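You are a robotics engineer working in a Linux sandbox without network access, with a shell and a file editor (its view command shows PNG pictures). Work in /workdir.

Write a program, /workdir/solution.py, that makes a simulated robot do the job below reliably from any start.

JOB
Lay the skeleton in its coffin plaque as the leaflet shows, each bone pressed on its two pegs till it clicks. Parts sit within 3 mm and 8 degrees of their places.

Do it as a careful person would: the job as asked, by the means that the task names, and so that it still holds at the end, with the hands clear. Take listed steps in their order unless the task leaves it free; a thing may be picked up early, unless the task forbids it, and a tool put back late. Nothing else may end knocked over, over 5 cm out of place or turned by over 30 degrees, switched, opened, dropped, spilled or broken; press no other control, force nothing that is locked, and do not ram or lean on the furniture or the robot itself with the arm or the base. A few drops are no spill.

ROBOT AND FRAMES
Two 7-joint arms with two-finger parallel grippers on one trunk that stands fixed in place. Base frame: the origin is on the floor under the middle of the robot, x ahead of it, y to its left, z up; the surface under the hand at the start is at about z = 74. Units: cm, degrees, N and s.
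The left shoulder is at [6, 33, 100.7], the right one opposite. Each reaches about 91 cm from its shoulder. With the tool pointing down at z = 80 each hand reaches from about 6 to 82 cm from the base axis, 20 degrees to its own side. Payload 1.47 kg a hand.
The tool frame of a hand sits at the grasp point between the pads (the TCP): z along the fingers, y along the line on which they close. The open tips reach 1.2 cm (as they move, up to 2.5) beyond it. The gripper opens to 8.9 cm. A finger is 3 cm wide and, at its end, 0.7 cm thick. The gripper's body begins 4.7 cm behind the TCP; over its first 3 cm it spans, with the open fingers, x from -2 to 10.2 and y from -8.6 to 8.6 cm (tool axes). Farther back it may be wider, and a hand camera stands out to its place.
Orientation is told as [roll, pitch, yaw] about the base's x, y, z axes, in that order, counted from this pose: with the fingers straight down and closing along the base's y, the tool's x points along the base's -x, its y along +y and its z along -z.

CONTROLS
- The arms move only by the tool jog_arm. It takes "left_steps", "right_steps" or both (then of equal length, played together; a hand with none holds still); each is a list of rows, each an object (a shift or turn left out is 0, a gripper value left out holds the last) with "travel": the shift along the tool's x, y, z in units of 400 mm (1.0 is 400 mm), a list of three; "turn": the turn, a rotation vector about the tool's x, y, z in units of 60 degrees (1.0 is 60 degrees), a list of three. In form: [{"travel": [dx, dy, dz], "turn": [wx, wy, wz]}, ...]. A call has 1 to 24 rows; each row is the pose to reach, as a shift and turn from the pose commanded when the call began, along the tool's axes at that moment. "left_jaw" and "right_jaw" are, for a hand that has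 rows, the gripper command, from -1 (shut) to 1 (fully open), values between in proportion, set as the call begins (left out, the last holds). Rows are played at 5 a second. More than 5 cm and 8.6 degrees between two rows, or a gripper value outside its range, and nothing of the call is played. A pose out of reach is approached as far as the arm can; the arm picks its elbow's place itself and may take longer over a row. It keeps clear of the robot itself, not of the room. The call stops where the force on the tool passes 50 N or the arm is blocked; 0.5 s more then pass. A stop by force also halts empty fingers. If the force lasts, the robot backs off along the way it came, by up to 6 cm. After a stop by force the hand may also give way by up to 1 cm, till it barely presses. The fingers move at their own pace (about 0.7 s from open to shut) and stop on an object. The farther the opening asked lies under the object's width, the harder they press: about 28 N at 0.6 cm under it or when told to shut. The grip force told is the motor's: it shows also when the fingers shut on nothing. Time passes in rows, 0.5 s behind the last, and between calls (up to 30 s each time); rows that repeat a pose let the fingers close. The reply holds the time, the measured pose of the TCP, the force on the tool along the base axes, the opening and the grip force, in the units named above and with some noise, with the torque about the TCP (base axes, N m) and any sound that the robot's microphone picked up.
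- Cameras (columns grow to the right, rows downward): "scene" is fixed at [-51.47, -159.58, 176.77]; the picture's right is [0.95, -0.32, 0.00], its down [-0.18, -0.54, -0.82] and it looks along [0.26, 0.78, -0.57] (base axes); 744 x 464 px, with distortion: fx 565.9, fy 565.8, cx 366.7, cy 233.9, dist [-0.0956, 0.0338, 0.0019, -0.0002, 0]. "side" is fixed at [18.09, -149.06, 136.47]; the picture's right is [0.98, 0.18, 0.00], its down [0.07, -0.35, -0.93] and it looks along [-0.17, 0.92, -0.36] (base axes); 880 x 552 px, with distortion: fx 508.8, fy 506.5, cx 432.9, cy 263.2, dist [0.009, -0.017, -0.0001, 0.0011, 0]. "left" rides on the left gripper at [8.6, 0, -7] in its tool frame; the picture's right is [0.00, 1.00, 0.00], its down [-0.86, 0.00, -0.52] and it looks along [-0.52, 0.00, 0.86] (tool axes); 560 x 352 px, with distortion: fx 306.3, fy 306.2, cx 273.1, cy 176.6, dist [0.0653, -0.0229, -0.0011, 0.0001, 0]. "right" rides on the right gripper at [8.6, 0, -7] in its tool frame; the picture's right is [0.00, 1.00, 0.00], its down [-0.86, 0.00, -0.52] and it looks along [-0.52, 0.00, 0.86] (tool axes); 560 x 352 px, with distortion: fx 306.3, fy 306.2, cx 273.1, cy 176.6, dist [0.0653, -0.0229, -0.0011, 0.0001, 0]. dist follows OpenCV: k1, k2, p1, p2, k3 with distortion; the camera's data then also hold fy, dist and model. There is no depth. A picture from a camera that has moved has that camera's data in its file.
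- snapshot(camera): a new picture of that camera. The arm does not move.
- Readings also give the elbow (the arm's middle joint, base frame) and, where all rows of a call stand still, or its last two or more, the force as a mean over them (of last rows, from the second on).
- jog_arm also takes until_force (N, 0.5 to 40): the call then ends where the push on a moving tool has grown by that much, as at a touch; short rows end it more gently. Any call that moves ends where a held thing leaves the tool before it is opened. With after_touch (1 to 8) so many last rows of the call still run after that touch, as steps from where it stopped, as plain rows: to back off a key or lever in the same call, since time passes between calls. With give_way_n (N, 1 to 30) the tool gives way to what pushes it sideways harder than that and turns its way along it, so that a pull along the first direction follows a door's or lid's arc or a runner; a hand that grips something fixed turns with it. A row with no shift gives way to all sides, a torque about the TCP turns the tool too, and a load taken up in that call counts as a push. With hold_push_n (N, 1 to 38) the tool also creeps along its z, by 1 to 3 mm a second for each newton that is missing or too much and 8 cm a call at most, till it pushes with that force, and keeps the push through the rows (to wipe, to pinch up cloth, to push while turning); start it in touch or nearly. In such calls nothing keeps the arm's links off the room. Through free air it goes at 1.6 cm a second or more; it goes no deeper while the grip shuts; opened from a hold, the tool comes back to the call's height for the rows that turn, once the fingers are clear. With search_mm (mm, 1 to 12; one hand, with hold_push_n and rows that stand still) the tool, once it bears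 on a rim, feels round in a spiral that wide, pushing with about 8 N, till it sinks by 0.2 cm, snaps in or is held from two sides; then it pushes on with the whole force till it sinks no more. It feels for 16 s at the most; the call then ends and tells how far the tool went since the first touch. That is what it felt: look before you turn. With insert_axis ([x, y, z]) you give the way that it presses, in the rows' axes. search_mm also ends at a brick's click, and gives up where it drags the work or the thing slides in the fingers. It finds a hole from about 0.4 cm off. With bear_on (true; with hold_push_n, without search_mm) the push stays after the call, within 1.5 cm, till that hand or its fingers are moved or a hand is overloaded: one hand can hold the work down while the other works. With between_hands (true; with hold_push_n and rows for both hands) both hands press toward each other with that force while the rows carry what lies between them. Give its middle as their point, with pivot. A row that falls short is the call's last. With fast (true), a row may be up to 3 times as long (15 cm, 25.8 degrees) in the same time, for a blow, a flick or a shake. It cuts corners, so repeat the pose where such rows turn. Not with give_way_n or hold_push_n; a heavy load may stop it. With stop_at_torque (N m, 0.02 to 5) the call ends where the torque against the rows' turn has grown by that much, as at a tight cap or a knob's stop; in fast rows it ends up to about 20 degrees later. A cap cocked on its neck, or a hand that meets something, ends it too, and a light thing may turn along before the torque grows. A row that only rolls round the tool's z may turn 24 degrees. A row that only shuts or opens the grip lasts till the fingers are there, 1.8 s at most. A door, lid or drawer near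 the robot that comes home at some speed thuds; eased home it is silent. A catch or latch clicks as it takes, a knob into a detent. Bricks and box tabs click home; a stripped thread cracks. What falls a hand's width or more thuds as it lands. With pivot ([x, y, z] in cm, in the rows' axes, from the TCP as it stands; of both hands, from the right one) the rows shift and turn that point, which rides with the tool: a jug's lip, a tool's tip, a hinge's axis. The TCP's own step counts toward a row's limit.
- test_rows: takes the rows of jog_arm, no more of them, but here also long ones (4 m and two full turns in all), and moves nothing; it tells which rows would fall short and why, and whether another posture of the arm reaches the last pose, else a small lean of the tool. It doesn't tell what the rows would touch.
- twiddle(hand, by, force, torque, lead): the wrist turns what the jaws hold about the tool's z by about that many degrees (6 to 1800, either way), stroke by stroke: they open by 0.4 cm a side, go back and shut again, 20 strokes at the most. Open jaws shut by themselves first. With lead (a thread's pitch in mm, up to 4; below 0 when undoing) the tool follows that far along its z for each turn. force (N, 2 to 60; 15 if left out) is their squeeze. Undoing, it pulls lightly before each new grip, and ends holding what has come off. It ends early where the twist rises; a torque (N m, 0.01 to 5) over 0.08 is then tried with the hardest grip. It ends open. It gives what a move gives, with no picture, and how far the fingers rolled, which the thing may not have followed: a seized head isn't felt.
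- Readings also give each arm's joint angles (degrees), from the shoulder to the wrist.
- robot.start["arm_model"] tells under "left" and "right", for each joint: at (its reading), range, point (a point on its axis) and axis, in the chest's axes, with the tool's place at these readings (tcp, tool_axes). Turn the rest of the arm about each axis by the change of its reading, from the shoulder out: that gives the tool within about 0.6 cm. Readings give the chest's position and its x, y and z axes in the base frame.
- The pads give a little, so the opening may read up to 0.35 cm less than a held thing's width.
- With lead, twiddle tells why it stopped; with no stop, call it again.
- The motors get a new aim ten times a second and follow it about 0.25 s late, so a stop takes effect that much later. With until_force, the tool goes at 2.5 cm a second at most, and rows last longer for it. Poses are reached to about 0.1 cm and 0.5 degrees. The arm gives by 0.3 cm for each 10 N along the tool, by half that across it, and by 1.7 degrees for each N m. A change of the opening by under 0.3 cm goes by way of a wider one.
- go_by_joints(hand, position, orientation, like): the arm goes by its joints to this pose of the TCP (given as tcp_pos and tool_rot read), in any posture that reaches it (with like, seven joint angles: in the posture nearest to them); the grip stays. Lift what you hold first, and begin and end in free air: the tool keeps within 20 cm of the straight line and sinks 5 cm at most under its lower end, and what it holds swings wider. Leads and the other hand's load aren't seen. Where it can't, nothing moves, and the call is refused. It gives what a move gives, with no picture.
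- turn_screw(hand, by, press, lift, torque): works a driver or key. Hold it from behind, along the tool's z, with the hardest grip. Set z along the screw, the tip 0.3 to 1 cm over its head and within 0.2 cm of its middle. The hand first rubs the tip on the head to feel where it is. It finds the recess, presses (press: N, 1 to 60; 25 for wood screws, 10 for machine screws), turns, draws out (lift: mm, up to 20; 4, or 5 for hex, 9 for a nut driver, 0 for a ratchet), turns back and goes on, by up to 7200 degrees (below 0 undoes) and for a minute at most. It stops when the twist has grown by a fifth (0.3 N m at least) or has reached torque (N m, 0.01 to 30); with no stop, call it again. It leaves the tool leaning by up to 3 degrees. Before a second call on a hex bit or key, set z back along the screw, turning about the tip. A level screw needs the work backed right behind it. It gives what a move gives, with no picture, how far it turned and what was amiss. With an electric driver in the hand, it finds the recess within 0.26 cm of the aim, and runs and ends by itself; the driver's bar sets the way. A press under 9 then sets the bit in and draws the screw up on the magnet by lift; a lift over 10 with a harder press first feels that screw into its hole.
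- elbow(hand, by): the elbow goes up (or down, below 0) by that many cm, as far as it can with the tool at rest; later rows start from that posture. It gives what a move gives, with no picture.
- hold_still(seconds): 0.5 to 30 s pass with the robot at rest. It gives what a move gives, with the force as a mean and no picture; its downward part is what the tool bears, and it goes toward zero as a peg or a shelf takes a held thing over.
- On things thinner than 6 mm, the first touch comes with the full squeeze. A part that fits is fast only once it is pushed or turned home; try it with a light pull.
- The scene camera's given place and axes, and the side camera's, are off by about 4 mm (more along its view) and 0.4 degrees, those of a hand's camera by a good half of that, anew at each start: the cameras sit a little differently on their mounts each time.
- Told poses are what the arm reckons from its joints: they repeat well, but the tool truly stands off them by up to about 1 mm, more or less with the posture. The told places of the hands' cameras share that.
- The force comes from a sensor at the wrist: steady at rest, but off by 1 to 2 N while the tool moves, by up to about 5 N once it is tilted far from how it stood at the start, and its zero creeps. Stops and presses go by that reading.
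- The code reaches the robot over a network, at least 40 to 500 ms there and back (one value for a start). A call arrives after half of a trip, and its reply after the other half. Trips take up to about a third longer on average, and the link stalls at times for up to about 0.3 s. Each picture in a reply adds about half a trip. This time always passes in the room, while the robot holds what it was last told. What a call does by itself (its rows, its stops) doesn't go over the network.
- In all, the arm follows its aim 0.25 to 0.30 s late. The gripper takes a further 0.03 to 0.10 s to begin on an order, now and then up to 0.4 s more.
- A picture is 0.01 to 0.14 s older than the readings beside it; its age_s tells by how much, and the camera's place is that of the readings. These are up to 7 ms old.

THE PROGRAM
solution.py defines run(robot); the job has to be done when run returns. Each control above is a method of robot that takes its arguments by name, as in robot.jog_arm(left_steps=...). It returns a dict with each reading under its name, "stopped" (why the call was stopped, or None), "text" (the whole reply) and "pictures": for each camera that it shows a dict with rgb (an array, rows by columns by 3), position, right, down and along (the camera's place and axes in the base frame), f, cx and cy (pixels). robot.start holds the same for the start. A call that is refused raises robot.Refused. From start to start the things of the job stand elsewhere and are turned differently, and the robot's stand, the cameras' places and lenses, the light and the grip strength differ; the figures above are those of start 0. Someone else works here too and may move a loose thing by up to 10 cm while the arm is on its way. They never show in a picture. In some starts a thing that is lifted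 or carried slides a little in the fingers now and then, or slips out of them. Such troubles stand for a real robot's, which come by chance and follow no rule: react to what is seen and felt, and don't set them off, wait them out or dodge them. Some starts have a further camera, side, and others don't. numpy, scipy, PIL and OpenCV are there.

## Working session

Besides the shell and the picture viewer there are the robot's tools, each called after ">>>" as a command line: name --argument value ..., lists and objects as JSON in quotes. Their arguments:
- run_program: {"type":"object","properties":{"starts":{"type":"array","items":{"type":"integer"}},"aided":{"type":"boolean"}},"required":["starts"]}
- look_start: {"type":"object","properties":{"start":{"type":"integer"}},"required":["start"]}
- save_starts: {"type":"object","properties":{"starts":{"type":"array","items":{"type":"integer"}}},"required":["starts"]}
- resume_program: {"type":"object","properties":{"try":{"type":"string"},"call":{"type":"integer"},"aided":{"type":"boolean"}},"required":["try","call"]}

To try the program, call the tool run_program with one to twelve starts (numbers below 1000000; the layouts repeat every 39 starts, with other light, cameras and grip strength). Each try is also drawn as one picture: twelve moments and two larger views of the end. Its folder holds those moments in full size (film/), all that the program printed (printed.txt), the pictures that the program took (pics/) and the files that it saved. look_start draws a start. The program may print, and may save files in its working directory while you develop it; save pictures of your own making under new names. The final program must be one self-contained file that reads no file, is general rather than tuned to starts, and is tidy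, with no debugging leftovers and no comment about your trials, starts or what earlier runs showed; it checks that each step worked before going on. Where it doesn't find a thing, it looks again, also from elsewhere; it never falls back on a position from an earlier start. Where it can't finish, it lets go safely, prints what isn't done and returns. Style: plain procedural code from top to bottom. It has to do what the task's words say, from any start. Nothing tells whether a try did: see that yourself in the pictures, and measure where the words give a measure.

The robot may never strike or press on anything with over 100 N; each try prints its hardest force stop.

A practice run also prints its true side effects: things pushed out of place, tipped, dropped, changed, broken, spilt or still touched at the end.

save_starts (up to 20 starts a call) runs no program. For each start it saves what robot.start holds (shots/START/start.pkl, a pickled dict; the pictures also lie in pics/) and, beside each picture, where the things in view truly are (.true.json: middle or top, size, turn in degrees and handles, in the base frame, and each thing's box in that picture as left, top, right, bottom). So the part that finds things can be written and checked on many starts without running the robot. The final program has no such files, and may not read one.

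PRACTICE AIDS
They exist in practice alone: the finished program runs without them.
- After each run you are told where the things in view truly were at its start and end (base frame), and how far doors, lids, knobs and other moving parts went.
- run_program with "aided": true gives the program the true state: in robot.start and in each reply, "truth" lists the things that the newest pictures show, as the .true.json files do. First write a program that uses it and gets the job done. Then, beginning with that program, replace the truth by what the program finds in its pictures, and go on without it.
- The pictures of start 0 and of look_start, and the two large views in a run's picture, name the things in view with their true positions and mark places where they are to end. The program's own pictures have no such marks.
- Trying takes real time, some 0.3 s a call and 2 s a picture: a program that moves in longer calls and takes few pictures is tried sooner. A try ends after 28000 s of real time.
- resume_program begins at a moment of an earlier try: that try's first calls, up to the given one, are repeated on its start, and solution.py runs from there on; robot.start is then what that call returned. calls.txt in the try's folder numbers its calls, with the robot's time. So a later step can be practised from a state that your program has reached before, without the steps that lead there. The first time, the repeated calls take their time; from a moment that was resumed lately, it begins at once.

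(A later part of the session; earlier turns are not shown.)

```bash
cd /workdir; wc -l src/*.py; cat build.py; cat src/a_model.py
```

```text
  135 src/a_model.py
  513 src/b_vision.py
  244 src/c_motion.py
  477 src/d_task.py
  170 src/e_rescue.py
  128 src/f_run.py
   65 src/z_dev.py
 1732 total
import sys,glob
dev=len(sys.argv)<2 or sys.argv[1]!='final'
s=''.join(open(f).read() for f in sorted(glob.glob('src/[a-y]_*.py')))
if dev: s+=open('src/z_dev.py').read().replace('DROPS=0','DROPS='+(sys.argv[1] if len(sys.argv)>1 else '0'))
else: s=''.join(l for l in s.splitlines(True) if not l.rstrip().endswith('# dev'))
open('solution.py','w').write(s); compile(s,'solution.py','exec'); print(len(s.splitlines()),'lines')
"""Lay the flat skeleton in its coffin plaque, bone by bone in the leaflet's order.

Lengths are in cm and angles in degrees. A part's own frame has x to its right and y toward the
skeleton's head. A tool pose is [x, y, z, azimuth, lean]: the camera side of the hand faces the
azimuth, and the fingers lean that way from the vertical.
"""
from functools import lru_cache
from itertools import product

import cv2
import numpy as np
from scipy import fft, ndimage
from scipy.optimize import least_squares
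from scipy.spatial.transform import Rotation

# ------------------------------------------------------------------------------------ the kit

BONE_THICKNESS = 1.1
HOLE_RADIUS = 0.23
PLAQUE_THICKNESS = 1.2
PLAQUE_RIM = 0.45
PEG_HEIGHT = 0.8
PEG_MIDDLE = PLAQUE_THICKNESS + 0.44
PURPLE_FACE = np.array([(4.25, 13.6), (8.3, 6.1), (4.6, -13.6), (-4.6, -13.6), (-8.3, 6.1), (-4.25, 13.6)])
LEAFLET_SLOPE = 1.8


def oval(x, y, half_width, half_height):
    angles = np.linspace(0, 2 * np.pi, 48, endpoint=False)
    return list(zip(x + half_width * np.cos(angles), y + half_height * np.sin(angles)))


def long_bone(length, slit, waist, lean=10):
    knob, hole = length / 2 - 0.55, length / 2 - 0.8
    reach = hole - (0.58 if slit > 0.1 else 0.6)
    return dict(face=[(0.55, [(0.4, knob)]), (0.55, [(0.4, -knob)]),
                      (0, [(0, knob), (0.62, knob), (0.62, -knob), (0, -knob)])],
                marks=[(slit, [(0, reach), (0, -reach)])],
                holes=[(0, hole), (0, -hole)], size=(1.9, length), waist=waist, lean=lean, reversible=True)


# Faces and printed marks are lists of (rounding, points) and are mirrored in x. "waist" is the y at
# which the fingers bear on the bone, and "lean" suits them best: upright, they wedge between a thigh's knobs.
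BONES = {
    "ribcage": dict(
        face=[(0.15, [(0, 2.45), (1.88, 2.45), (2.26, 1.33), (2.26, -0.33), (1.72, -1.8), (0.65, -1.56), (0, -1.56)]),
              (0.15, [(0, -1.5), (0.56, -1.5), (0.46, -2.45), (0, -2.45)])],
        marks=[(0.115, stroke) for y, tip in ((1.8, 1.84), (1.0, 2.05), (0.21, 2.05), (-0.58, 1.84))
               for stroke in ([(0.5, y), (1.24, y + 0.08)], [(1.24, y + 0.08), (tip, y - 0.24)])],
        holes=[(0, 1.9), (0, -1.2)], size=(4.8, 5.2), waist=0.3, lean=10, reversible=False),
    "skull": dict(
        face=[(0, oval(0, 0.37, 2.1, 1.83)), (0.3, [(0, 0), (0.95, 0), (0.95, -1.9), (0, -1.9)])],
        marks=[(0.16, [p, q]) for p, q in zip(oval(0.9, 0.3, 0.45, 0.45), np.roll(oval(0.9, 0.3, 0.45, 0.45), 1, 0))]
        + [(0, [(0, -0.42), (0.3, -1.0), (0, -1.0)]), (0.04, [(0, -1.6), (1.0, -1.6)]),
           (0.04, [(0.235, -1.3), (0.235, -1.9)]), (0.04, [(0.7, -1.3), (0.7, -1.9)])],
        holes=[(0.9, 0.3), (-0.9, 0.3)], size=(4.2, 4.4), waist=0.37, lean=10, reversible=False),
    "pelvis": dict(
        face=[(0.15, [(0, 0.65), (1.02, 0.76), (2.0, 1.22), (2.55, 0.95), (2.55, -0.08), (1.6, -0.74),
                      (0.98, -1.21), (0, -0.85)])],
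        marks=[(0, oval(0.8, -0.49, 0.29, 0.4))],
        holes=[(1.8, 0.41), (-1.8, 0.41)], size=(5.4, 2.7), waist=0.35, lean=10, reversible=False),
    "thigh": long_bone(5.0, 0.045, -0.65, lean=22),
    "shin": long_bone(4.2, 0.15, -1.35),
    "foot": dict(
        face=[(0.7, [(0, 0.7)]), (0, [(0, 0.8), (0.69, 0.8), (1.0, -1.0), (0, -1.0)]),
              (0.35, [(0.66, -1.05)]), (0.35, [(0, -1.05)])],
        marks=[(0.035, [(0.33, -0.7), (0.33, -1.2)])],
        holes=[(0, 0.8), (0, -0.4)], size=(2.0, 2.8), waist=-0.9, lean=10, reversible=False),
    "upper arm": long_bone(3.7, 0.045, -1.3),
    "forearm": long_bone(3.1, 0.15, -1.1),
    "hand": dict(
        face=[(0.4, [(0, 1.03), (0.55, 1.03), (0.55, 0), (0, 0)]), (0.22, [(0.73, 0.3), (0.9, -0.66)]),
              (0.23, [(0.38, 0), (0.46, -1.06)]), (0.23, [(0, 0), (0, -1.16)])],
        marks=[(0.035, [(0.59, -0.15), (0.68, -0.8)]), (0.035, [(0.2, -0.42), (0.23, -1.1)])],
        holes=[(0, 0.9), (0, 0.0)], size=(2.2, 2.8), waist=-0.55, lean=10, reversible=False),
}

# The leaflet's steps 2 to 10: a bone and the places of its middle on the plaque.
STEPS = [("ribcage", [(0, 5.5)]), ("skull", [(0, 10.6)]), ("pelvis", [(0, 1.29)]),
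         ("thigh", [(-1.9, -2.8), (1.9, -2.8)]), ("shin", [(-1.9, -7.7), (1.9, -7.7)]),
         ("foot", [(-1.9, -11.5), (1.9, -11.5)]), ("upper arm", [(-5.3, 5.7), (5.3, 5.7)]),
         ("forearm", [(-5.3, 2.0), (5.3, 2.0)]), ("hand", [(-5.3, -1.35), (5.3, -1.35)])]
SLOTS = [(kind, place) for kind, places in STEPS for place in places]

# ---------------------------------------------------------------------------------- geometry


def wrap(angle):
    return (angle + 180) % 360 - 180


def heading(angle):
    return np.array([np.cos(np.radians(angle)), np.sin(np.radians(angle)), 0.0])


def frame_of(position, axes):
    frame = np.eye(4)
    frame[:3, :3], frame[:3, 3] = axes, position
    return frame


def flat_frame(x, y, z, yaw):
    return frame_of([x, y, z], np.column_stack([heading(yaw), heading(yaw + 90), [0, 0, 1]]))


def nudged(frame, change):
    """The frame after a shift and a turn (a rotation vector in degrees) along its own axes."""
    return frame @ frame_of(change[:3], Rotation.from_rotvec(change[3:], degrees=True).as_matrix())


def yaw_of(frame):
    return np.degrees(np.arctan2(frame[1, 0], frame[0, 0]))


def place(frame, points):
    """Points of a frame (with two or three coordinates) in the frame that it is given in."""
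    points = np.asarray(points, float)
    return points @ frame[:3, :points.shape[-1]].T + frame[:3, 3]


def height_at(relief, points):
    """The height that a map of heights holds under the points."""
    last = np.array(relief["heights"].shape[::-1]) - 1
    cells = np.clip(np.round((points[..., :2] - relief["corner"]) / relief["step"]), 0, last).astype(int)
    return relief["heights"][cells[..., 1], cells[..., 0]]


def top_face(middle):
    return nudged(middle, [0, 0, BONE_THICKNESS / 2, 0, 0, 0])


def pegs_of(slot):
    kind, middle = slot
    return np.add(BONES[kind]["holes"], middle)
```

```bash
cd /workdir; cat src/b_vision.py
```

```text
# ----------------------------------------------------------------------------------- pictures


def prepare(picture, mount):
    """A picture with its camera's frame, corrected by the mount's error, and its brightness."""
    u, _, vt = np.linalg.svd(np.column_stack([picture["right"], picture["down"], picture["along"]]))
    told = frame_of(picture["position"], u @ vt)
    rgb = picture["rgb"].astype(np.float32)
    paleness = (rgb[..., 1] + np.minimum(rgb[..., 1], rgb[..., 2])) / 2
    return dict(rgb=rgb, told=told, frame=nudged(told, mount), light=np.log(paleness + 8),
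                focal=np.array([picture["f"], picture.get("fy", picture["f"])]),
                centre=np.array([picture["cx"], picture["cy"]]), dist=np.array(picture.get("dist", np.zeros(5))))


def project(view, points, camera=None):
    local = place(np.linalg.inv(view["frame"] if camera is None else camera), points)
    depth = np.maximum(local[..., 2], 1e-3)
    x, y = np.clip(local[..., 0] / depth, -1.3, 1.3), np.clip(local[..., 1] / depth, -1.3, 1.3)
    k1, k2, p1, p2, k3 = view["dist"]
    r2 = x * x + y * y
    gain = 1 + r2 * (k1 + r2 * (k2 + r2 * k3))
    bent = np.stack([x * gain + 2 * p1 * x * y + p2 * (r2 + 2 * x * x),
                     y * gain + p1 * (r2 + 2 * y * y) + 2 * p2 * x * y], -1)
    return bent * view["focal"] + view["centre"]


def in_picture(view, points, border=2):
    pixels = project(view, points)
    return ((pixels >= border) & (pixels <= np.array(view["rgb"].shape[1::-1]) - 1 - border)).all(-1)


def pixel_size(view, point):
    """How many cm a pixel spans at the point."""
    return place(np.linalg.inv(view["frame"]), point)[2] / view["focal"][0]


def sample(view, layer, points):
    pixels = project(view, points).astype(np.float32)
    return cv2.remap(layer, pixels, None, cv2.INTER_LINEAR, borderMode=cv2.BORDER_REPLICATE)


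def grid(low, high, step):
    """Points (x, y) from low to high, with y down the rows and x along the columns."""
    counts = np.round(np.subtract(high, low) / step).astype(int) + 1
    return np.stack(np.meshgrid(low[0] + step * np.arange(counts[0]), low[1] + step * np.arange(counts[1])), -1)


def blur(image, sigma):
    return cv2.GaussianBlur(image.astype(np.float32), (0, 0), sigma)


def disc(radius):
    size = 2 * int(round(radius)) + 1
    return cv2.getStructuringElement(cv2.MORPH_ELLIPSE, (size, size))


def warmth(rgb):
    """Above zero for wood and pegs, near zero for white, below zero for purple."""
    return np.log((rgb[..., 0] + 8) / (rgb[..., 2] + 8))


def is_purple(rgb):
    return (np.log((rgb[..., 2] + 8) / (rgb[..., 1] + 8)) > 0.1) & (warmth(rgb) < 0.1)


# ------------------------------------------------------------------------------- finding bones

DRAWING_HALF, DRAWING_STEP = 3.6, 0.02
DETAIL = 0.3


@lru_cache(maxsize=None)
def drawing(kind):
    """A bone from above: its shade, its shade without the print, and the distance from its outline."""
    size = int(round(2 * DRAWING_HALF / DRAWING_STEP)) + 1

    def paint(shapes):
        image = np.zeros((size, size), np.uint8)
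        for rounding, points in shapes:
            one = np.zeros_like(image)
            cv2.fillPoly(one, [np.round((np.array(points) + DRAWING_HALF) / DRAWING_STEP).astype(np.int32)], 1)
            image |= cv2.distanceTransform(1 - one, cv2.DIST_L2, cv2.DIST_MASK_PRECISE) <= rounding / DRAWING_STEP
        return (image | image[:, ::-1]) > 0

    face = paint(BONES[kind]["face"])
    holes = paint([(HOLE_RADIUS, [hole]) for hole in BONES[kind]["holes"]])
    blank = np.where(holes, 0.25, np.where(face, 1.0, 0.45))
    outside = (ndimage.distance_transform_edt(~face) - ndimage.distance_transform_edt(face)) * DRAWING_STEP
    return np.where(paint(BONES[kind]["marks"]), 0.3, blank), blank, outside


def look_up(image, points):
    index = (points + DRAWING_HALF) / DRAWING_STEP
    return ndimage.map_coordinates(image, [index[..., 1], index[..., 0]], np.float32, order=1, mode="nearest")


@lru_cache(maxsize=None)
def soft_drawing(kind, softness, printed=True):
    return np.log(blur(drawing(kind)[0 if printed else 1], softness / DRAWING_STEP))


def detail(image, mask, step):
    """What is left inside the mask when slow changes of the light are taken out, scaled to length one."""
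    fine = (image - blur(image * mask, DETAIL / step) / (blur(mask, DETAIL / step) + 1e-6))[mask]
    return fine / (np.linalg.norm(fine) + 1e-6)


def fit_bone(view, kind, frame, margin=0.25):
    """Move the frame of a bone's top face until its drawing fits the picture. Gives frame and likeness.

    The drawing counts up to the margin beyond the outline."""
    step = max(round(float(pixel_size(view, frame[:3, 3])), 2), 0.04)
    half = np.ceil((np.array(BONES[kind]["size"]) / 2 + 0.4) / step) * step
    points = grid(-half, half, step)
    mask = look_up(drawing(kind)[2], points) < margin
    wanted = detail(look_up(soft_drawing(kind, step), points), mask, step)
    probes = np.diag([0.5, 0.5, 0, 0, 0, 15])[[0, 1, 5]] * step

    def misfit(pose):
        return detail(sample(view, view["light"], place(pose, points)), mask, step) - wanted

    error = misfit(frame)
    for _ in range(12):
        slopes = np.column_stack([misfit(nudged(frame, probe)) - misfit(nudged(frame, -probe)) for probe in probes])
        move = np.clip(np.linalg.lstsq(slopes, -error, rcond=None)[0], -1.5, 1.5)
        trials = [nudged(frame, 2 * gain * move @ probes) for gain in (0.5, 1, 2)]
        errors = [misfit(trial) for trial in trials]
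        best = int(np.argmin([e @ e for e in errors]))
        if errors[best] @ errors[best] > error @ error - 1e-4:
            break
        frame, error = trials[best], errors[best]
    return frame, 1 - error @ error / 2


def fit_interior(view, kind, frame):
    """Fit a bone by its holes and its print alone, for when its outline is lost in the hand's shadow."""
    return max((fit_bone(view, kind, nudged(frame, [0, shift, 0, 0, 0, 0]), margin=-0.12) for shift in (0, -0.25, 0.25)),
               key=lambda fit: fit[1])


def from_holes(kind, points):
    return np.min([np.linalg.norm(points - hole, axis=-1) for hole in BONES[kind]["holes"]], axis=0)


def print_seen(view, kind, frame):
    """How well the print shows on a fitted bone: near one on its front, near zero on its blank back."""
    step = max(round(float(pixel_size(view, frame[:3, 3])), 2), 0.04)
    half = np.ceil(np.array(BONES[kind]["size"]) / 2 / step) * step
    points = grid(-half, half, step)
    mask = (look_up(drawing(kind)[2], points) < -0.12 - step) & (from_holes(kind, points) > HOLE_RADIUS + 0.1 + step)
    marks = look_up(soft_drawing(kind, step) - soft_drawing(kind, step, printed=False), points)
    return detail(marks, mask, step) @ detail(sample(view, view["light"], place(frame, points)), mask, step)


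SEARCH_STEP = 0.15


@lru_cache(maxsize=None)
def search_patterns(kind):
    """For every tenth degree of turn: the yaw, the bone's pattern and its mask."""
    half = np.ceil((np.hypot(*BONES[kind]["size"]) / 2 + 0.2) / SEARCH_STEP) * SEARCH_STEP
    points = grid((-half, -half), (half, half), SEARCH_STEP)
    shade = soft_drawing(kind, SEARCH_STEP)
    shade = shade - blur(shade, DETAIL / DRAWING_STEP)
    patterns = []
    for yaw in range(0, 180 if BONES[kind]["reversible"] else 360, 10):
        local = place(flat_frame(0, 0, 0, -yaw), points)[..., :2]
        mask = (look_up(drawing(kind)[2], local) < 0.3).astype(np.float32)
        pattern = look_up(shade, local) * mask
        patterns.append((yaw, pattern / np.linalg.norm(pattern), mask))
    return patterns


def find_bones(view, low, high, height, kinds=tuple(BONES)):
    """The bones whose top faces lie at that height between the corners low and high, best first."""
    points = place(flat_frame(0, 0, height, 0), grid(low, high, SEARCH_STEP))
    seen = in_picture(view, points, border=8)
    if not seen.any():
        return []
    rows, columns = np.nonzero(seen)
    window = np.s_[max(rows.min() - 8, 0):rows.max() + 9, max(columns.min() - 8, 0):columns.max() + 9]
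    points, seen = points[window], seen[window]
    smoothing = max(0.7 * SEARCH_STEP / pixel_size(view, points[seen].mean(0)), 0.5)
    light = sample(view, blur(view["light"], smoothing), points)
    fine = light - blur(light, DETAIL / SEARCH_STEP)
    fine /= np.sqrt(blur(fine * fine, 2.0) + 0.03 ** 2)
    scores, yaws = np.zeros((2, len(kinds)) + fine.shape, np.float32)
    for index, kind in enumerate(kinds):
        for yaw, pattern, mask in search_patterns(kind):
            score = cv2.filter2D(fine, -1, pattern) / np.sqrt(cv2.filter2D(fine * fine, -1, mask) + 0.1 * mask.sum())
            yaws[index][score > scores[index]] = yaw
            scores[index] = np.maximum(scores[index], score)
    best = scores.max(0) * seen
    peaks = np.argwhere((best == ndimage.maximum_filter(best, 15)) & (best > 0.47))
    found = []
    for row, column in sorted(peaks, key=lambda peak: -best[tuple(peak)])[:24]:
        near = np.s_[max(row - 6, 0):row + 7, max(column - 6, 0):column + 7]
        fits = []
        for index in np.argsort([-score[near].max() for score in scores])[:3]:
            if fits and (fits[0]["likeness"] < 0.6 or scores[index][near].max() < 0.7 * best[row, column]):
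                break
            at = np.unravel_index(scores[index][near].argmax(), scores[index][near].shape)
            for turn in (0, 180) if kinds[index] in ("foot", "hand") else (0,):
                frame, likeness = fit_bone(view, kinds[index], flat_frame(*points[near][at], yaws[index][near][at] + turn))
                fits.append(dict(kind=kinds[index], frame=frame, likeness=likeness))
        found.append(max(fits, key=lambda fit: fit["likeness"]))
    bones = []
    for bone in sorted(found, key=lambda fit: -fit["likeness"]):
        if bone["likeness"] > 0.68 and not any(covers(other, bone["frame"][:3, 3], 0.6) for other in bones):
            bones.append(bone)
    return bones


def distance_from(bone, points):
    """How far the points lie outside the bone's outline, seen from above."""
    local = place(np.linalg.inv(bone["frame"]), np.atleast_2d(points))[..., :2]
    beyond = np.linalg.norm(np.maximum(np.abs(local) - DRAWING_HALF, 0), axis=-1)
    return look_up(drawing(bone["kind"])[2], local) + beyond


def covers(bone, point, margin):
    return distance_from(bone, point)[0] < margin


# ------------------------------------------------------------------ finding a bone that has fallen

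EDGE_STEP = 0.15


@lru_cache(maxsize=None)
def edges_of(kind):
    """Points along the outline and the holes on both faces of a bone, about its middle, with their
    directions and with the way that the outline's wall faces."""
    _, blank, outside = drawing(kind)
    rows = []
    for mask, has_wall in ((outside < 0, 1), (blank < 0.3, 0)):
        for contour in cv2.findContours(mask.astype(np.uint8), cv2.RETR_EXTERNAL, cv2.CHAIN_APPROX_NONE)[0]:
            line = ndimage.gaussian_filter1d(contour[:, 0] * DRAWING_STEP - DRAWING_HALF, 3, axis=0, mode="wrap")
            steps = np.roll(line, -1, 0) - line
            lengths = np.linalg.norm(steps, axis=1)
            for index in np.searchsorted(np.cumsum(lengths), np.arange(0, lengths.sum() - 0.05, EDGE_STEP)):
                dx, dy = steps[index] / lengths[index]
                rows += [[*line[index], face * BONE_THICKNESS / 2, dx, dy, 0, -dy * has_wall, dx * has_wall, 0]
                         for face in (1, -1)]
    return np.hsplit(np.array(rows), 3)


def visible_edges(kind, middle, camera):
    """The starts and the ends of the short pieces of edge that a camera at that point sees of a bone."""
    points, directions, walls = edges_of(kind)
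    toward = place(np.linalg.inv(middle), camera)
    toward /= np.linalg.norm(toward)
    seen = (points[:, 2] * toward[2] > 0.06) | (walls @ toward > 0.15)
    across = points @ [toward[1], -toward[0], 0]
    rims = [(*points[end, :2], z) for end in (across.argmin(), across.argmax()) for z in np.arange(-0.45, 0.5, EDGE_STEP)]
    starts = np.vstack([points[seen], rims])
    return place(middle, [starts, starts + EDGE_STEP * np.vstack([directions[seen], [[0, 0, 1]] * len(rims)])])


def edge_field(layers, softness):
    """At each pixel the doubled angle of the edge that runs through it, as a complex number up to length one."""
    slopes = [cv2.Sobel(layer, -1, 0, 1) - 1j * cv2.Sobel(layer, -1, 1, 0) for layer in layers]
    strength = sum(np.abs(slope) ** 2 for slope in slopes)
    field = sum(slope ** 2 for slope in slopes) / ((strength + blur(strength, 1.5)) / 2 + 0.04)
    return blur(field.real, softness) + 1j * blur(field.imag, softness)


def doubled(starts, ends):
    """The doubled angles of pieces of edge, as complex numbers of their length."""
    step = (ends - starts) @ [1, 1j]
    return step ** 2 / (np.abs(step) + 1e-9)


def colour_layers(view):
    return [blur(view["light"], 0.7), blur(warmth(view["rgb"]), 1.0)]


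@lru_cache(maxsize=None)
def faces_of(kind):
    """Points all over both faces of a bone, about its middle, but for round its holes."""
    points = grid((-3, -3), (3, 3), 0.25).reshape(-1, 2)
    points = points[(look_up(drawing(kind)[2], points) < -0.1) & (from_holes(kind, points) > 0.45)]
    return np.array([(x, y, face * BONE_THICKNESS / 2) for x, y in points for face in (1, -1)])


def may_rest(kind, middle, ground):
    """Whether the bone neither lies deep in the known things nor floats high over them."""
    points = place(middle, faces_of(kind))
    return -0.6 < (points[:, 2] - height_at(ground, points)).min() < 1.3


def rough_poses(views, kind, centre, reach, ground):
    """Frames for the bone's middle, within reach of the centre, that lay its edges on edges in all views."""
    size = fft.next_fast_len(int(2 * (reach + 4) / EDGE_STEP))
    plane = place(flat_frame(*centre, 0), grid([0, 0], [size - 1] * 2, 1) * EDGE_STEP - reach - 4)
    spots = place(flat_frame(*centre, 0), grid([-reach] * 2, [reach] * 2, EDGE_STEP))
    spots[..., 2] = height_at(ground, spots)
    spots = np.array([spots + [0, 0, height] for height in np.arange(0.55, 4.5, 0.28)])

    def on_plane(camera, points):
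        hits = camera + (points - camera) * (centre[2] - camera[2]) / (points[..., 2:] - camera[2])
        return (hits - plane[0, 0])[..., :2] / EDGE_STEP

    sights = []
    for view in views:
        camera = view["frame"][:3, 3]
        field = edge_field([sample(view, layer, plane) for layer in colour_layers(view)], 0.6) * in_picture(view, plane)
        sights.append((camera, fft.fft2(field), on_plane(camera, spots).astype(np.float32)))
    attitudes = [(way, tilt, turn - way) for tilt in range(0, 91, 15)
                 for way in np.linspace(0, 360, 1 + int(22 * np.sin(np.radians(tilt))), endpoint=False)
                 for turn in range(0, 180 if BONES[kind]["reversible"] else 360, 12)]
    found = []
    for axes in Rotation.from_euler("ZXZ", attitudes, degrees=True).as_matrix():
        levels = int(((edges_of(kind)[0] @ axes[2]).max() + 0.9) / 0.28)
        total, length = 0, 0
        for camera, spectrum, cells in sights:
            starts, ends = on_plane(camera, visible_edges(kind, frame_of(centre, axes), camera)) - on_plane(camera, centre)
            pattern = np.zeros((size, size), np.complex64)
            np.add.at(pattern, tuple(np.round(starts).astype(int).T[::-1]), doubled(starts, ends))
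            score = fft.ifft2(spectrum * fft.fft2(pattern).conj()).real
            total += cv2.remap(score, np.vstack(cells[:levels]), None, cv2.INTER_NEAREST).reshape(spots[:levels].shape[:3])
            length += np.linalg.norm(ends - starts, axis=1).sum()
        for _ in range(3):
            level, row, column = at = np.unravel_index(total.argmax(), total.shape)
            found.append((total[at] / length ** 0.75, frame_of(spots[at], axes)))
            total[:, max(row - 8, 0):row + 9, max(column - 8, 0):column + 9] = 0
    poses = []
    for _, middle in sorted(found, key=lambda one: -one[0])[:1500]:
        if len(poses) < 36 and sum(np.linalg.norm((middle - other)[:3, 3]) < 0.8 for other in poses) < 3 \
                and may_rest(kind, middle, ground):
            poses.append(middle)
    return poses


def fit_edges(views, fields, kind, middle, steps):
    """Move a bone's middle, by ever smaller steps, until its edges fit best. Gives the fit and the frame."""
    def match(frame):
        total, length = 0, 1e-6
        for view, field in zip(views, fields):
            starts, ends = project(view, visible_edges(kind, frame, view["frame"][:3, 3]))
            total += (ndimage.map_coordinates(field, starts.T[::-1], order=1) @ doubled(starts, ends).conj()).real
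            length += np.linalg.norm(ends - starts, axis=1).sum()
        return total / length

    best = (match(middle), middle)
    for step in steps:
        for change in np.diag([step] * 3 + [40 * step] * 3):
            trials = [nudged(best[1], sign * change) for sign in (1, -1)]
            best = max([best] + [(match(trial), trial) for trial in trials], key=lambda one: one[0])
    return best


def print_vote(views, kind, middle):
    """Above zero if the views show a print on the upper face of that frame, below zero if they show it blank."""
    face = top_face(middle)
    vote = 0
    for view in views:
        toward = place(np.linalg.inv(face), view["frame"][:3, 3])
        facing = toward[2] / np.linalg.norm(toward)
        if facing > 0.25 and in_picture(view, face[:3, 3], 15):
            vote += facing * (print_seen(view, kind, face) - 0.3)
    return vote


def find_fallen(views, kind, centre, reach, ground):
    """The frame of the middle of a bone that lies in any attitude near the centre, or None."""
    soft, sharp = ([edge_field(colour_layers(view), softness) for view in views] for softness in (2.0, 0.7))
    fits = [fit_edges(views, soft, kind, middle, (0.15, 0.08)) for middle in rough_poses(views, kind, centre, reach, ground)]
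    fits = [fit_edges(views, sharp, kind, middle, (0.08, 0.08, 0.04, 0.04, 0.02))
            for _, middle in sorted(fits, key=lambda fit: -fit[0])[:12]]
    log("fallen fits", [(fit[0], fit[1][:3, 3], may_rest(kind, fit[1], ground)) for fit in sorted(fits, key=lambda fit: -fit[0])[:12:4]])  # dev
    fits = [fit for fit in fits if fit[0] > 0.8 - 0.07 * len(views) and may_rest(kind, fit[1], ground)]
    return max(fits, key=lambda fit: fit[0])[1] if fits else None


# ------------------------------------------------------------------ finding the plaque and pegs


def outside_plaque(points):
    """How far points of the plaque's frame lie outside its purple face (below zero: inside)."""
    edges = np.roll(PURPLE_FACE, -1, 0) - PURPLE_FACE
    outward = np.column_stack([-edges[:, 1], edges[:, 0]]) / np.linalg.norm(edges, axis=1)[:, None]
    return (np.asarray(points)[..., :2] @ outward.T - (PURPLE_FACE * outward).sum(1)).max(-1)


def purple_votes(view):
    """1 where the picture is purple, -1 where it is not, and 0 where it is too dark to tell."""
    rgb = blur(view["rgb"], 0.8)
    return np.where(is_purple(rgb), 1.0, np.where(rgb.max(-1) > 40, -1.0, 0.0)).astype(np.float32)


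def plaque_pattern(points):
    outside = outside_plaque(points)
    return (np.where(outside < 0, 1.0, -1.0) * (np.abs(outside) < 2.0)).astype(np.float32)


def find_plaque(views, table):
    """The plaque's frame (on the table) by its purple outline, or None."""
    height = table + PLAQUE_THICKNESS
    votes = [purple_votes(view) for view in views]

    def vote_at(points):
        each = [sample(view, vote, points) * in_picture(view, points) for view, vote in zip(views, votes)]
        return np.clip(np.sum(each, 0), -1, 1).astype(np.float32)

    points = place(flat_frame(0, 0, height, 0), grid((10, -70), (110, 70), 0.6))
    vote = vote_at(points)
    local = grid((-16.8, -16.8), (16.8, 16.8), 0.6)
    best = (0, None)
    for yaw in range(0, 360, 4):
        pattern = plaque_pattern(place(flat_frame(0, 0, 0, -yaw), local))
        _, score, _, (column, row) = cv2.minMaxLoc(cv2.filter2D(vote, -1, pattern / np.abs(pattern).sum()))
        if score > best[0]:
            best = (score, flat_frame(*points[row, column], yaw))
    if best[0] < 0.45:
        return None
    frame = best[1]
    local = grid((-10, -15), (10, 15), 0.15)
    pattern = plaque_pattern(local) * (np.abs(outside_plaque(local)) < 1.0)
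    for step in (0.4, 0.4, 0.2, 0.2, 0.1, 0.1, 0.05):
        for change in np.diag([step, step, 0, 0, 0, 4 * step])[[0, 1, 5]]:
            frame = max((nudged(frame, change * sign) for sign in (0, 1, -1)),
                        key=lambda trial: (vote_at(place(trial, local)) * pattern).sum())
    return nudged(frame, [0, 0, -PLAQUE_THICKNESS, 0, 0, 0])


def find_pegs(view, plaque, pegs, leeway):
    """Look for the pegs within the leeway of where the plaque's frame puts them.

    Gives the numbers of those that are seen, and where they are seen, in that frame."""
    step = 0.06
    points = grid((-8.4, -14.4), (8.4, 14.4), step)
    world = place(nudged(plaque, [0, 0, PEG_MIDDLE, 0, 0, 0]), points)
    rgb = sample(view, blur(view["rgb"], 0.6), world)
    orange = (rgb[..., 0] - rgb[..., 2]) / (rgb[..., 0] + rgb[..., 2] + 20)
    bumps = cv2.morphologyEx(orange, cv2.MORPH_TOPHAT, disc(0.45 / step))
    around = blur(is_purple(rgb), 0.45 / step)
    bumps *= in_picture(view, world) & (around > 0.4)
    smooth = np.minimum(blur(bumps, 0.15 / step), 0.3)
    shifts = grid((-leeway, -leeway), (leeway, leeway), 0.1).reshape(-1, 1, 2)
    best = (0, pegs)
    for turn in np.linspace(-3, 3, 13) * leeway if len(pegs) > 4 else [0]:
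        trials = place(flat_frame(0, 0, 0, turn), pegs)[:, :2] + shifts
        scores = cv2.remap(smooth, ((trials - points[0, 0]) / step).astype(np.float32), None, cv2.INTER_LINEAR).sum(1)
        if scores.max() > best[0]:
            best = (scores.max(), trials[scores.argmax()])
    numbers, seen = [], []
    for number, start in enumerate(best[1]):
        column, row = np.round((start - points[0, 0]) / step).astype(int)
        near = np.s_[max(row - 13, 0):row + 14, max(column - 13, 0):column + 14]
        spot, peak = start, 0
        for _ in range(4):
            values = bumps[near] * (np.linalg.norm(points[near] - spot, axis=-1) < 0.42)
            peak = values.max(initial=0)
            weights = np.clip(values, 0.25 * peak, 0.6 * peak) - 0.25 * peak + 1e-9
            spot = (points[near] * weights[..., None]).sum((0, 1)) / weights.sum()
        if peak > 0.1 and np.linalg.norm(spot - start) < 0.35 and (values > 0.4 * peak).sum() * step ** 2 > 0.07 \
                and in_picture(view, place(plaque, [*spot, PEG_MIDDLE]), border=12):
            numbers.append(number)
            seen.append(spot)
    return np.array(numbers, int), np.reshape(seen, (-1, 2))


def fit_plaque(plaque, pegs, seen, weights):
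    """The plaque's frame that puts the pegs where they are seen, and what is left over at each peg."""
    def left_over(change):
        return place(flat_frame(change[0], change[1], 0, change[2]), pegs)[:, :2] - seen

    fit = least_squares(lambda change: np.append(left_over(change) * weights[:, None], 0.04 * change[2]),
                        [*np.median(seen - pegs, 0), 0], loss="soft_l1", f_scale=0.04)
    return nudged(plaque, [fit.x[0], fit.x[1], 0, 0, 0, fit.x[2]]), np.linalg.norm(left_over(fit.x), axis=1)


# ------------------------------------------------------------------- finding what is in the way

MAP_LOW, MAP_HIGH, MAP_STEP = np.array([10.0, -70.0]), np.array([110.0, 70.0]), 0.5
CHAIR_HEIGHT, CHAIR_REACH = 18.0, 53.0


def find_edge(views, table, plaque):
    """The y of the table's right edge: the straight line at which the picture turns dark."""
    points = place(flat_frame(0, 0, table, 0), grid((32, MAP_LOW[1]), (78, plaque[1, 3] - 20), MAP_STEP))
    light = np.max([sample(view, view["light"], points) * in_picture(view, points) for view in views], axis=0)
    steps = np.median((light[2:] - light[:-2]) * (light[:-2] > 0), axis=1)
    return points[1 + steps.argmax() if steps.max() > 0.25 else (light.min(1) > 0).argmax(), 0, 1]


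def map_obstacles(views, table, plaque):
    """How high things reach over each spot: the leaflets, which lean away from the robot, and the
    back of the chair, which stands by the near half of the table's right edge."""
    points = place(flat_frame(0, 0, table, 0), grid(MAP_LOW, MAP_HIGH, MAP_STEP))
    from_plaque = outside_plaque(place(np.linalg.inv(plaque), points))
    paper, wood = np.zeros((2,) + from_plaque.shape, bool)
    for view in views:
        rgb = sample(view, blur(view["rgb"], 1.0), points)
        seen = in_picture(view, points) & (from_plaque > 1.5)
        table_top = seen & (from_plaque < 22) & (warmth(rgb) > 0.2)
        if table_top.sum() < 400:
            continue
        green = np.percentile(rgb[table_top][:, 1], 70)
        usual = np.median(warmth(rgb[table_top & (rgb[..., 1] > 0.8 * green)]))
        paper |= seen & (warmth(rgb) < 0.45 * usual) & (rgb[..., 1] > 0.9 * green)
        wood |= seen & (warmth(rgb) > 0.75 * usual) & (rgb[..., 1] > 0.6 * green)
    labels, _ = ndimage.label(ndimage.binary_closing(paper & ~wood))
    sheets = np.zeros(paper.shape, np.uint8)
    for label, (rows, columns) in enumerate(ndimage.find_objects(labels), 1):
        cells = np.argwhere(labels == label)[:, ::-1].astype(np.int32)
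        if (rows.stop - rows.start) * MAP_STEP > 9 and points[0, columns.stop - 1, 0] > plaque[0, 3] + 12:
            cv2.fillConvexPoly(sheets, cv2.convexHull(cells), 1)
    behind = np.maximum.accumulate(sheets, axis=1) & ~ndimage.binary_opening(wood, iterations=2)
    heights = ndimage.maximum_filter(np.minimum(LEAFLET_SLOPE * MAP_STEP * np.cumsum(behind, axis=1), 30) * behind, 5)
    heights[(points[..., 1] < find_edge(views, table, plaque) - 2) & (points[..., 0] < CHAIR_REACH)] = CHAIR_HEIGHT
    return dict(corner=MAP_LOW, step=MAP_STEP, heights=heights)
```

```bash
cd /workdir; cat src/c_motion.py
```

```text
# -------------------------------------------------------------------------------- the two arms

SIDE = {"left": 1, "right": -1}
CAMERA_TILT = 31.14
CAMERA_IN_TOOL = nudged(flat_frame(8.57, 0, -7.055, 90), [0, 0, 0, -CAMERA_TILT, 0, 0])
FULL_OPENING = 8.89
CARRYING_SQUEEZE, PRESSING_SQUEEZE = 0.36, 0.9
EASY_POSTURE = [-40, -30, 20, 140, 15, 65, -25]
TOOL_DOWN = np.diag([-1.0, 1.0, -1.0])
HAND_HULL = np.array([(x, y, z) for x in (7.0, 10.2) for y in (-2, 2) for z in (-5.2, -8.8)]
                     + [(x, y, z) for x in (-3, 3) for y in (-7.5, -4, 0, 4, 7.5) for z in (-4.7, -9, -14)]
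                     + [(x, y, z) for x in (-6, 6) for y in (-6, 6) for z in (-19, -25, -31)]
                     + [(x, y, z) for x in (-1.5, 1.5) for y in (-3.5, 0, 3.5) for z in (0, -2.5)])


def shoulder(hand):
    return np.array([6.0, 33.0 * SIDE[hand], 100.7])


def outward(hand, point):
    """The azimuth from the arm's shoulder to the point."""
    return np.degrees(np.arctan2(point[1] - shoulder(hand)[1], point[0] - shoulder(hand)[0]))


def tool_frame(pose):
    ahead, lean = heading(pose[3]), np.radians(pose[4])
    up = np.array([0.0, 0.0, 1.0])
    return frame_of(pose[:3], np.column_stack([ahead * np.cos(lean) + up * np.sin(lean), heading(pose[3] - 90),
                                               ahead * np.sin(lean) - up * np.cos(lean)]))


def pose_of(hand, frame):
    """The pose nearest to a tool frame, with its azimuth on the turn that the wrist can reach."""
    azimuth, centre = np.degrees(np.arctan2(frame[0, 1], -frame[1, 1])), outward(hand, frame[:3, 3])
    return np.array([*frame[:3, 3], centre + wrap(azimuth - centre), np.degrees(np.arctan2(frame[2, 0], -frame[2, 2]))])


def pose_with(hand, tool_point, point, azimuth, lean):
    """The pose that brings a point of the tool to a point of the room."""
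    frame = tool_frame([0, 0, 0, azimuth, lean])
    return pose_of(hand, frame_of(np.asarray(point) - place(frame, tool_point), frame[:3, :3]))


def raised(pose, height, back=0.0):
    return pose + [*(-back * heading(pose[3])[:2]), height, 0, 0]


def finger_corner(opening):
    """The fingers' lowest corner when they lean; their linkage carries them forward as they shut."""
    return np.array([-1.5, 0.0, np.sqrt(5.5 ** 2 - (opening / 2 - 0.9) ** 2) - 3.0])


def measured_frame(job, hand):
    turn = Rotation.from_euler("xyz", job["now"][hand + "_tool_rot"], degrees=True).as_matrix()
    return frame_of(job["now"][hand + "_tcp_pos"], turn @ TOOL_DOWN)


def measured_pose(job, hand):
    return pose_of(hand, measured_frame(job, hand))


def opening_of(job, hand):
    return job["now"][hand + "_gripper_width"]


def is_holding(job, hand):
    return opening_of(job, hand) > 0.7 and job["now"][hand + "_grip_force"] > 2.5


def can_stand(job, hand, pose, slack=0.0):
    """Whether the arm reaches the pose with the hand clear of the leaflets and the chair."""
    frame = tool_frame(pose)
    to_wrist = place(frame, [0, 0, -24.7]) - shoulder(hand)
    along = to_wrist @ frame[:3, 2]
    stretch = np.hypot(along, np.sqrt(to_wrist @ to_wrist - along ** 2) - 7.6)
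    if not 20 - 4 * slack < stretch < 63.3 + slack or abs(pose[3] - outward(hand, pose)) > 145 + 15 * slack \
            or pose[1] * SIDE[hand] < -27 - 3 * slack:
        return False
    hull = place(frame, HAND_HULL)
    heights = height_at(job["obstacles"], hull)
    return bool(np.all((heights == 0) | (hull[:, 2] > job["table"][hand] + heights + 1.0 - 1.5 * slack)))


def in_steps(poses, step):
    """The straight lines through the poses, cut into rows."""
    rows = []
    for start, end in zip(poses, poses[1:]):
        count = max(np.linalg.norm((end - start)[:3]) / step, np.linalg.norm((end - start)[3:]) / 7.5, 1)
        rows += list(np.linspace(start, end, int(np.ceil(count)) + 1)[1:])
    return rows


def play_rows(job, hand, poses, options):
    """One call of the arm through the poses. Gives why it stopped, or None."""
    start = np.linalg.inv(measured_frame(job, hand))
    rows = [{"travel": (frame[:3, 3] / 40).tolist(),
             "turn": (Rotation.from_matrix(frame[:3, :3]).as_rotvec(degrees=True) / 60).tolist()}
            for frame in (start @ tool_frame(pose) for pose in poses)]
    try:
        job["now"] = job["robot"].jog_arm(**{hand + "_steps": rows}, **options)
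    except job["robot"].Refused as refusal:
        return str(refusal)
    job["heard"] += str(job["now"].get("heard") or "")
    return job["now"]["stopped"]


def glide(job, hand, poses, opening=None, pause=0, step=4.5, until_force=None):
    """Move in straight lines through the poses. True if nothing stopped the hand.

    The move goes on after a stop for a lost thing if the fingers hold what they held before."""
    options = {} if until_force is None else {"until_force": until_force}
    if opening is not None:
        options[hand + "_jaw"] = float(np.clip(2 * opening / FULL_OPENING - 1, -1, 1))
    holding = is_holding(job, hand)
    for _ in range(3):
        path = in_steps([measured_pose(job, hand), *poses], step)
        stop = None
        for part in np.array_split(path + [path[-1]] * pause, np.ceil((len(path) + pause) / 22)):
            stop = stop or play_rows(job, hand, part, options)
        if not stop or "left the tool" not in stop or is_holding(job, hand) != holding:
            return not stop
        here = measured_pose(job, hand)
        poses = path[int(np.argmin([np.linalg.norm(pose - here) for pose in path])):]
    return False


def set_fingers(job, hand, opening):
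    glide(job, hand, [measured_pose(job, hand)], opening=opening, pause=2)


def take_hold(job, hand):
    """Shut the fingers, and ease them to a squeeze that can't shoot a slipping bone away. True if they hold one."""
    set_fingers(job, hand, 0)
    if is_holding(job, hand):
        set_fingers(job, hand, opening_of(job, hand) - CARRYING_SQUEEZE)
    return is_holding(job, hand)


def settle(job, hand, pose, tolerance):
    """Repeat the move until the fingertips stand within the tolerance of their place, seen from above."""
    tips = [0, 0, 2.0]
    for _ in range(5):
        if np.linalg.norm((place(measured_frame(job, hand), tips) - place(tool_frame(pose), tips))[:2]) < tolerance:
            return
        glide(job, hand, [pose], pause=1)


def feel_down(job, hand, pose, force):
    """Sink slowly toward the pose until the push reaches the force. True at a touch."""
    return not glide(job, hand, [pose], step=0.15, until_force=force)


def route(job, hand, start, goal):
    """Poses that lead from start to goal within reach and round the obstacles, or None."""
    def beside(pose, inward, upward):
        aside = pose + [-np.clip(pose[0] - 42, 0, inward), 0, upward * max(job["table"][hand] + 22 - pose[2], 0), 0, 0]
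        return [aside] if inward or upward else []

    ways = [(inward, upward) for inward in (0, 8, 16, 28) for upward in (0, 1)]
    for first, last in sorted(((a, b) for a in ways for b in ways), key=lambda pair: np.sum(np.multiply(pair, [1, 10]))):
        poses = beside(start, *first) + beside(goal, *last) + [goal]
        if all(can_stand(job, hand, pose, slack=0.9) for pose in in_steps([start, *poses], 2.5)):
            return poses
    return None


def rest_pose(hand):
    return np.array([40.0, 42.0 * SIDE[hand], 100.0, 0.0, 5.0])


def take_posture(job, hand, pose):
    """Go to a pose in free air with the elbow up and every joint far from its limits."""
    turn = Rotation.from_matrix(tool_frame(pose)[:3, :3] @ TOOL_DOWN).as_euler("xyz", degrees=True)
    try:
        job["now"] = job["robot"].go_by_joints(hand=hand, position=pose[:3].tolist(), orientation=turn.tolist(),
                                               like=EASY_POSTURE)
    except job["robot"].Refused:
        return False
    return not job["now"]["stopped"]


def is_at(job, hand, pose):
    error = measured_pose(job, hand) - pose
    return np.linalg.norm(error[:3]) < 0.6 and np.linalg.norm(error[3:]) < 2.5


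def is_twisted(job, hand):
    return np.abs(job["now"][hand + "_joint angles"])[[0, 2, 4]].max() > 155


def park(job, hand):
    """Lift the hand off the work and take it to its own side, or with a bone no farther than over the table."""
    here = measured_pose(job, hand)
    above = raised(here, max(job["table"][hand] + 7.5 - here[2], 0))
    rest = rest_pose(hand) - [0, 32 * SIDE[hand] * is_holding(job, hand), 0, 0, 0]
    high = np.array([min(here[0], 55), here[1], rest[2], here[3], here[4]])
    glide(job, hand, [above] + (route(job, hand, above, rest) or [high, rest]))
    take_posture(job, hand, rest)
    job["working"] = hand if is_holding(job, hand) else None


def travel(job, hand, goal, opening=None):
    """Go to a pose over the table, after the other arm has made room. True on arrival."""
    if job["working"] not in (None, hand):
        park(job, job["working"])
    for attempt in range(3):
        job["working"] = hand
        poses = route(job, hand, measured_pose(job, hand), goal)
        holding = is_holding(job, hand)
        if poses:
            glide(job, hand, poses, opening=opening, pause=2)
            if is_at(job, hand, goal) and not is_twisted(job, hand):
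                return True
        log("travel short", hand, attempt, goal, poses is not None, measured_pose(job, hand), job["now"]["stopped"], job["now"][hand + "_joint angles"])  # dev
        if holding and not is_holding(job, hand):
            return False
        if attempt == 1 or not poses or is_twisted(job, hand):
            park(job, hand)
    return False


def carry(job, hand, goal):
    """Travel with a bone in the fingers. True if both arrive."""
    return is_holding(job, hand) and travel(job, hand, goal) and is_holding(job, hand)


def take_picture(job, hand):
    """A picture by the hand's camera, with the tool's frame at that moment."""
    view = prepare(job["robot"].snapshot(camera=hand)["pictures"][hand], job["mount"][hand])
    return dict(view, tool=view["told"] @ np.linalg.inv(CAMERA_IN_TOOL))


def look_at(job, hand, point, distance, turn=0.0, leans=(25, 35, 45, 55, 15)):
    """A picture from that distance with the point a little above its middle, or None."""
    for extra in (0, 5, 10):
        for lean in leans:
            azimuth = outward(hand, point) + turn
            tilt = np.radians(lean - CAMERA_TILT + 6)
            ray = np.sin(tilt) * heading(azimuth) - [0, 0, np.cos(tilt)]
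            pose = pose_with(hand, CAMERA_IN_TOOL[:3, 3], point - (distance + extra) * ray, azimuth, lean)
            if pose[2] > job["table"][hand] + 6.5 and can_stand(job, hand, pose):
                return take_picture(job, hand) if travel(job, hand, pose) else None
    return None
```

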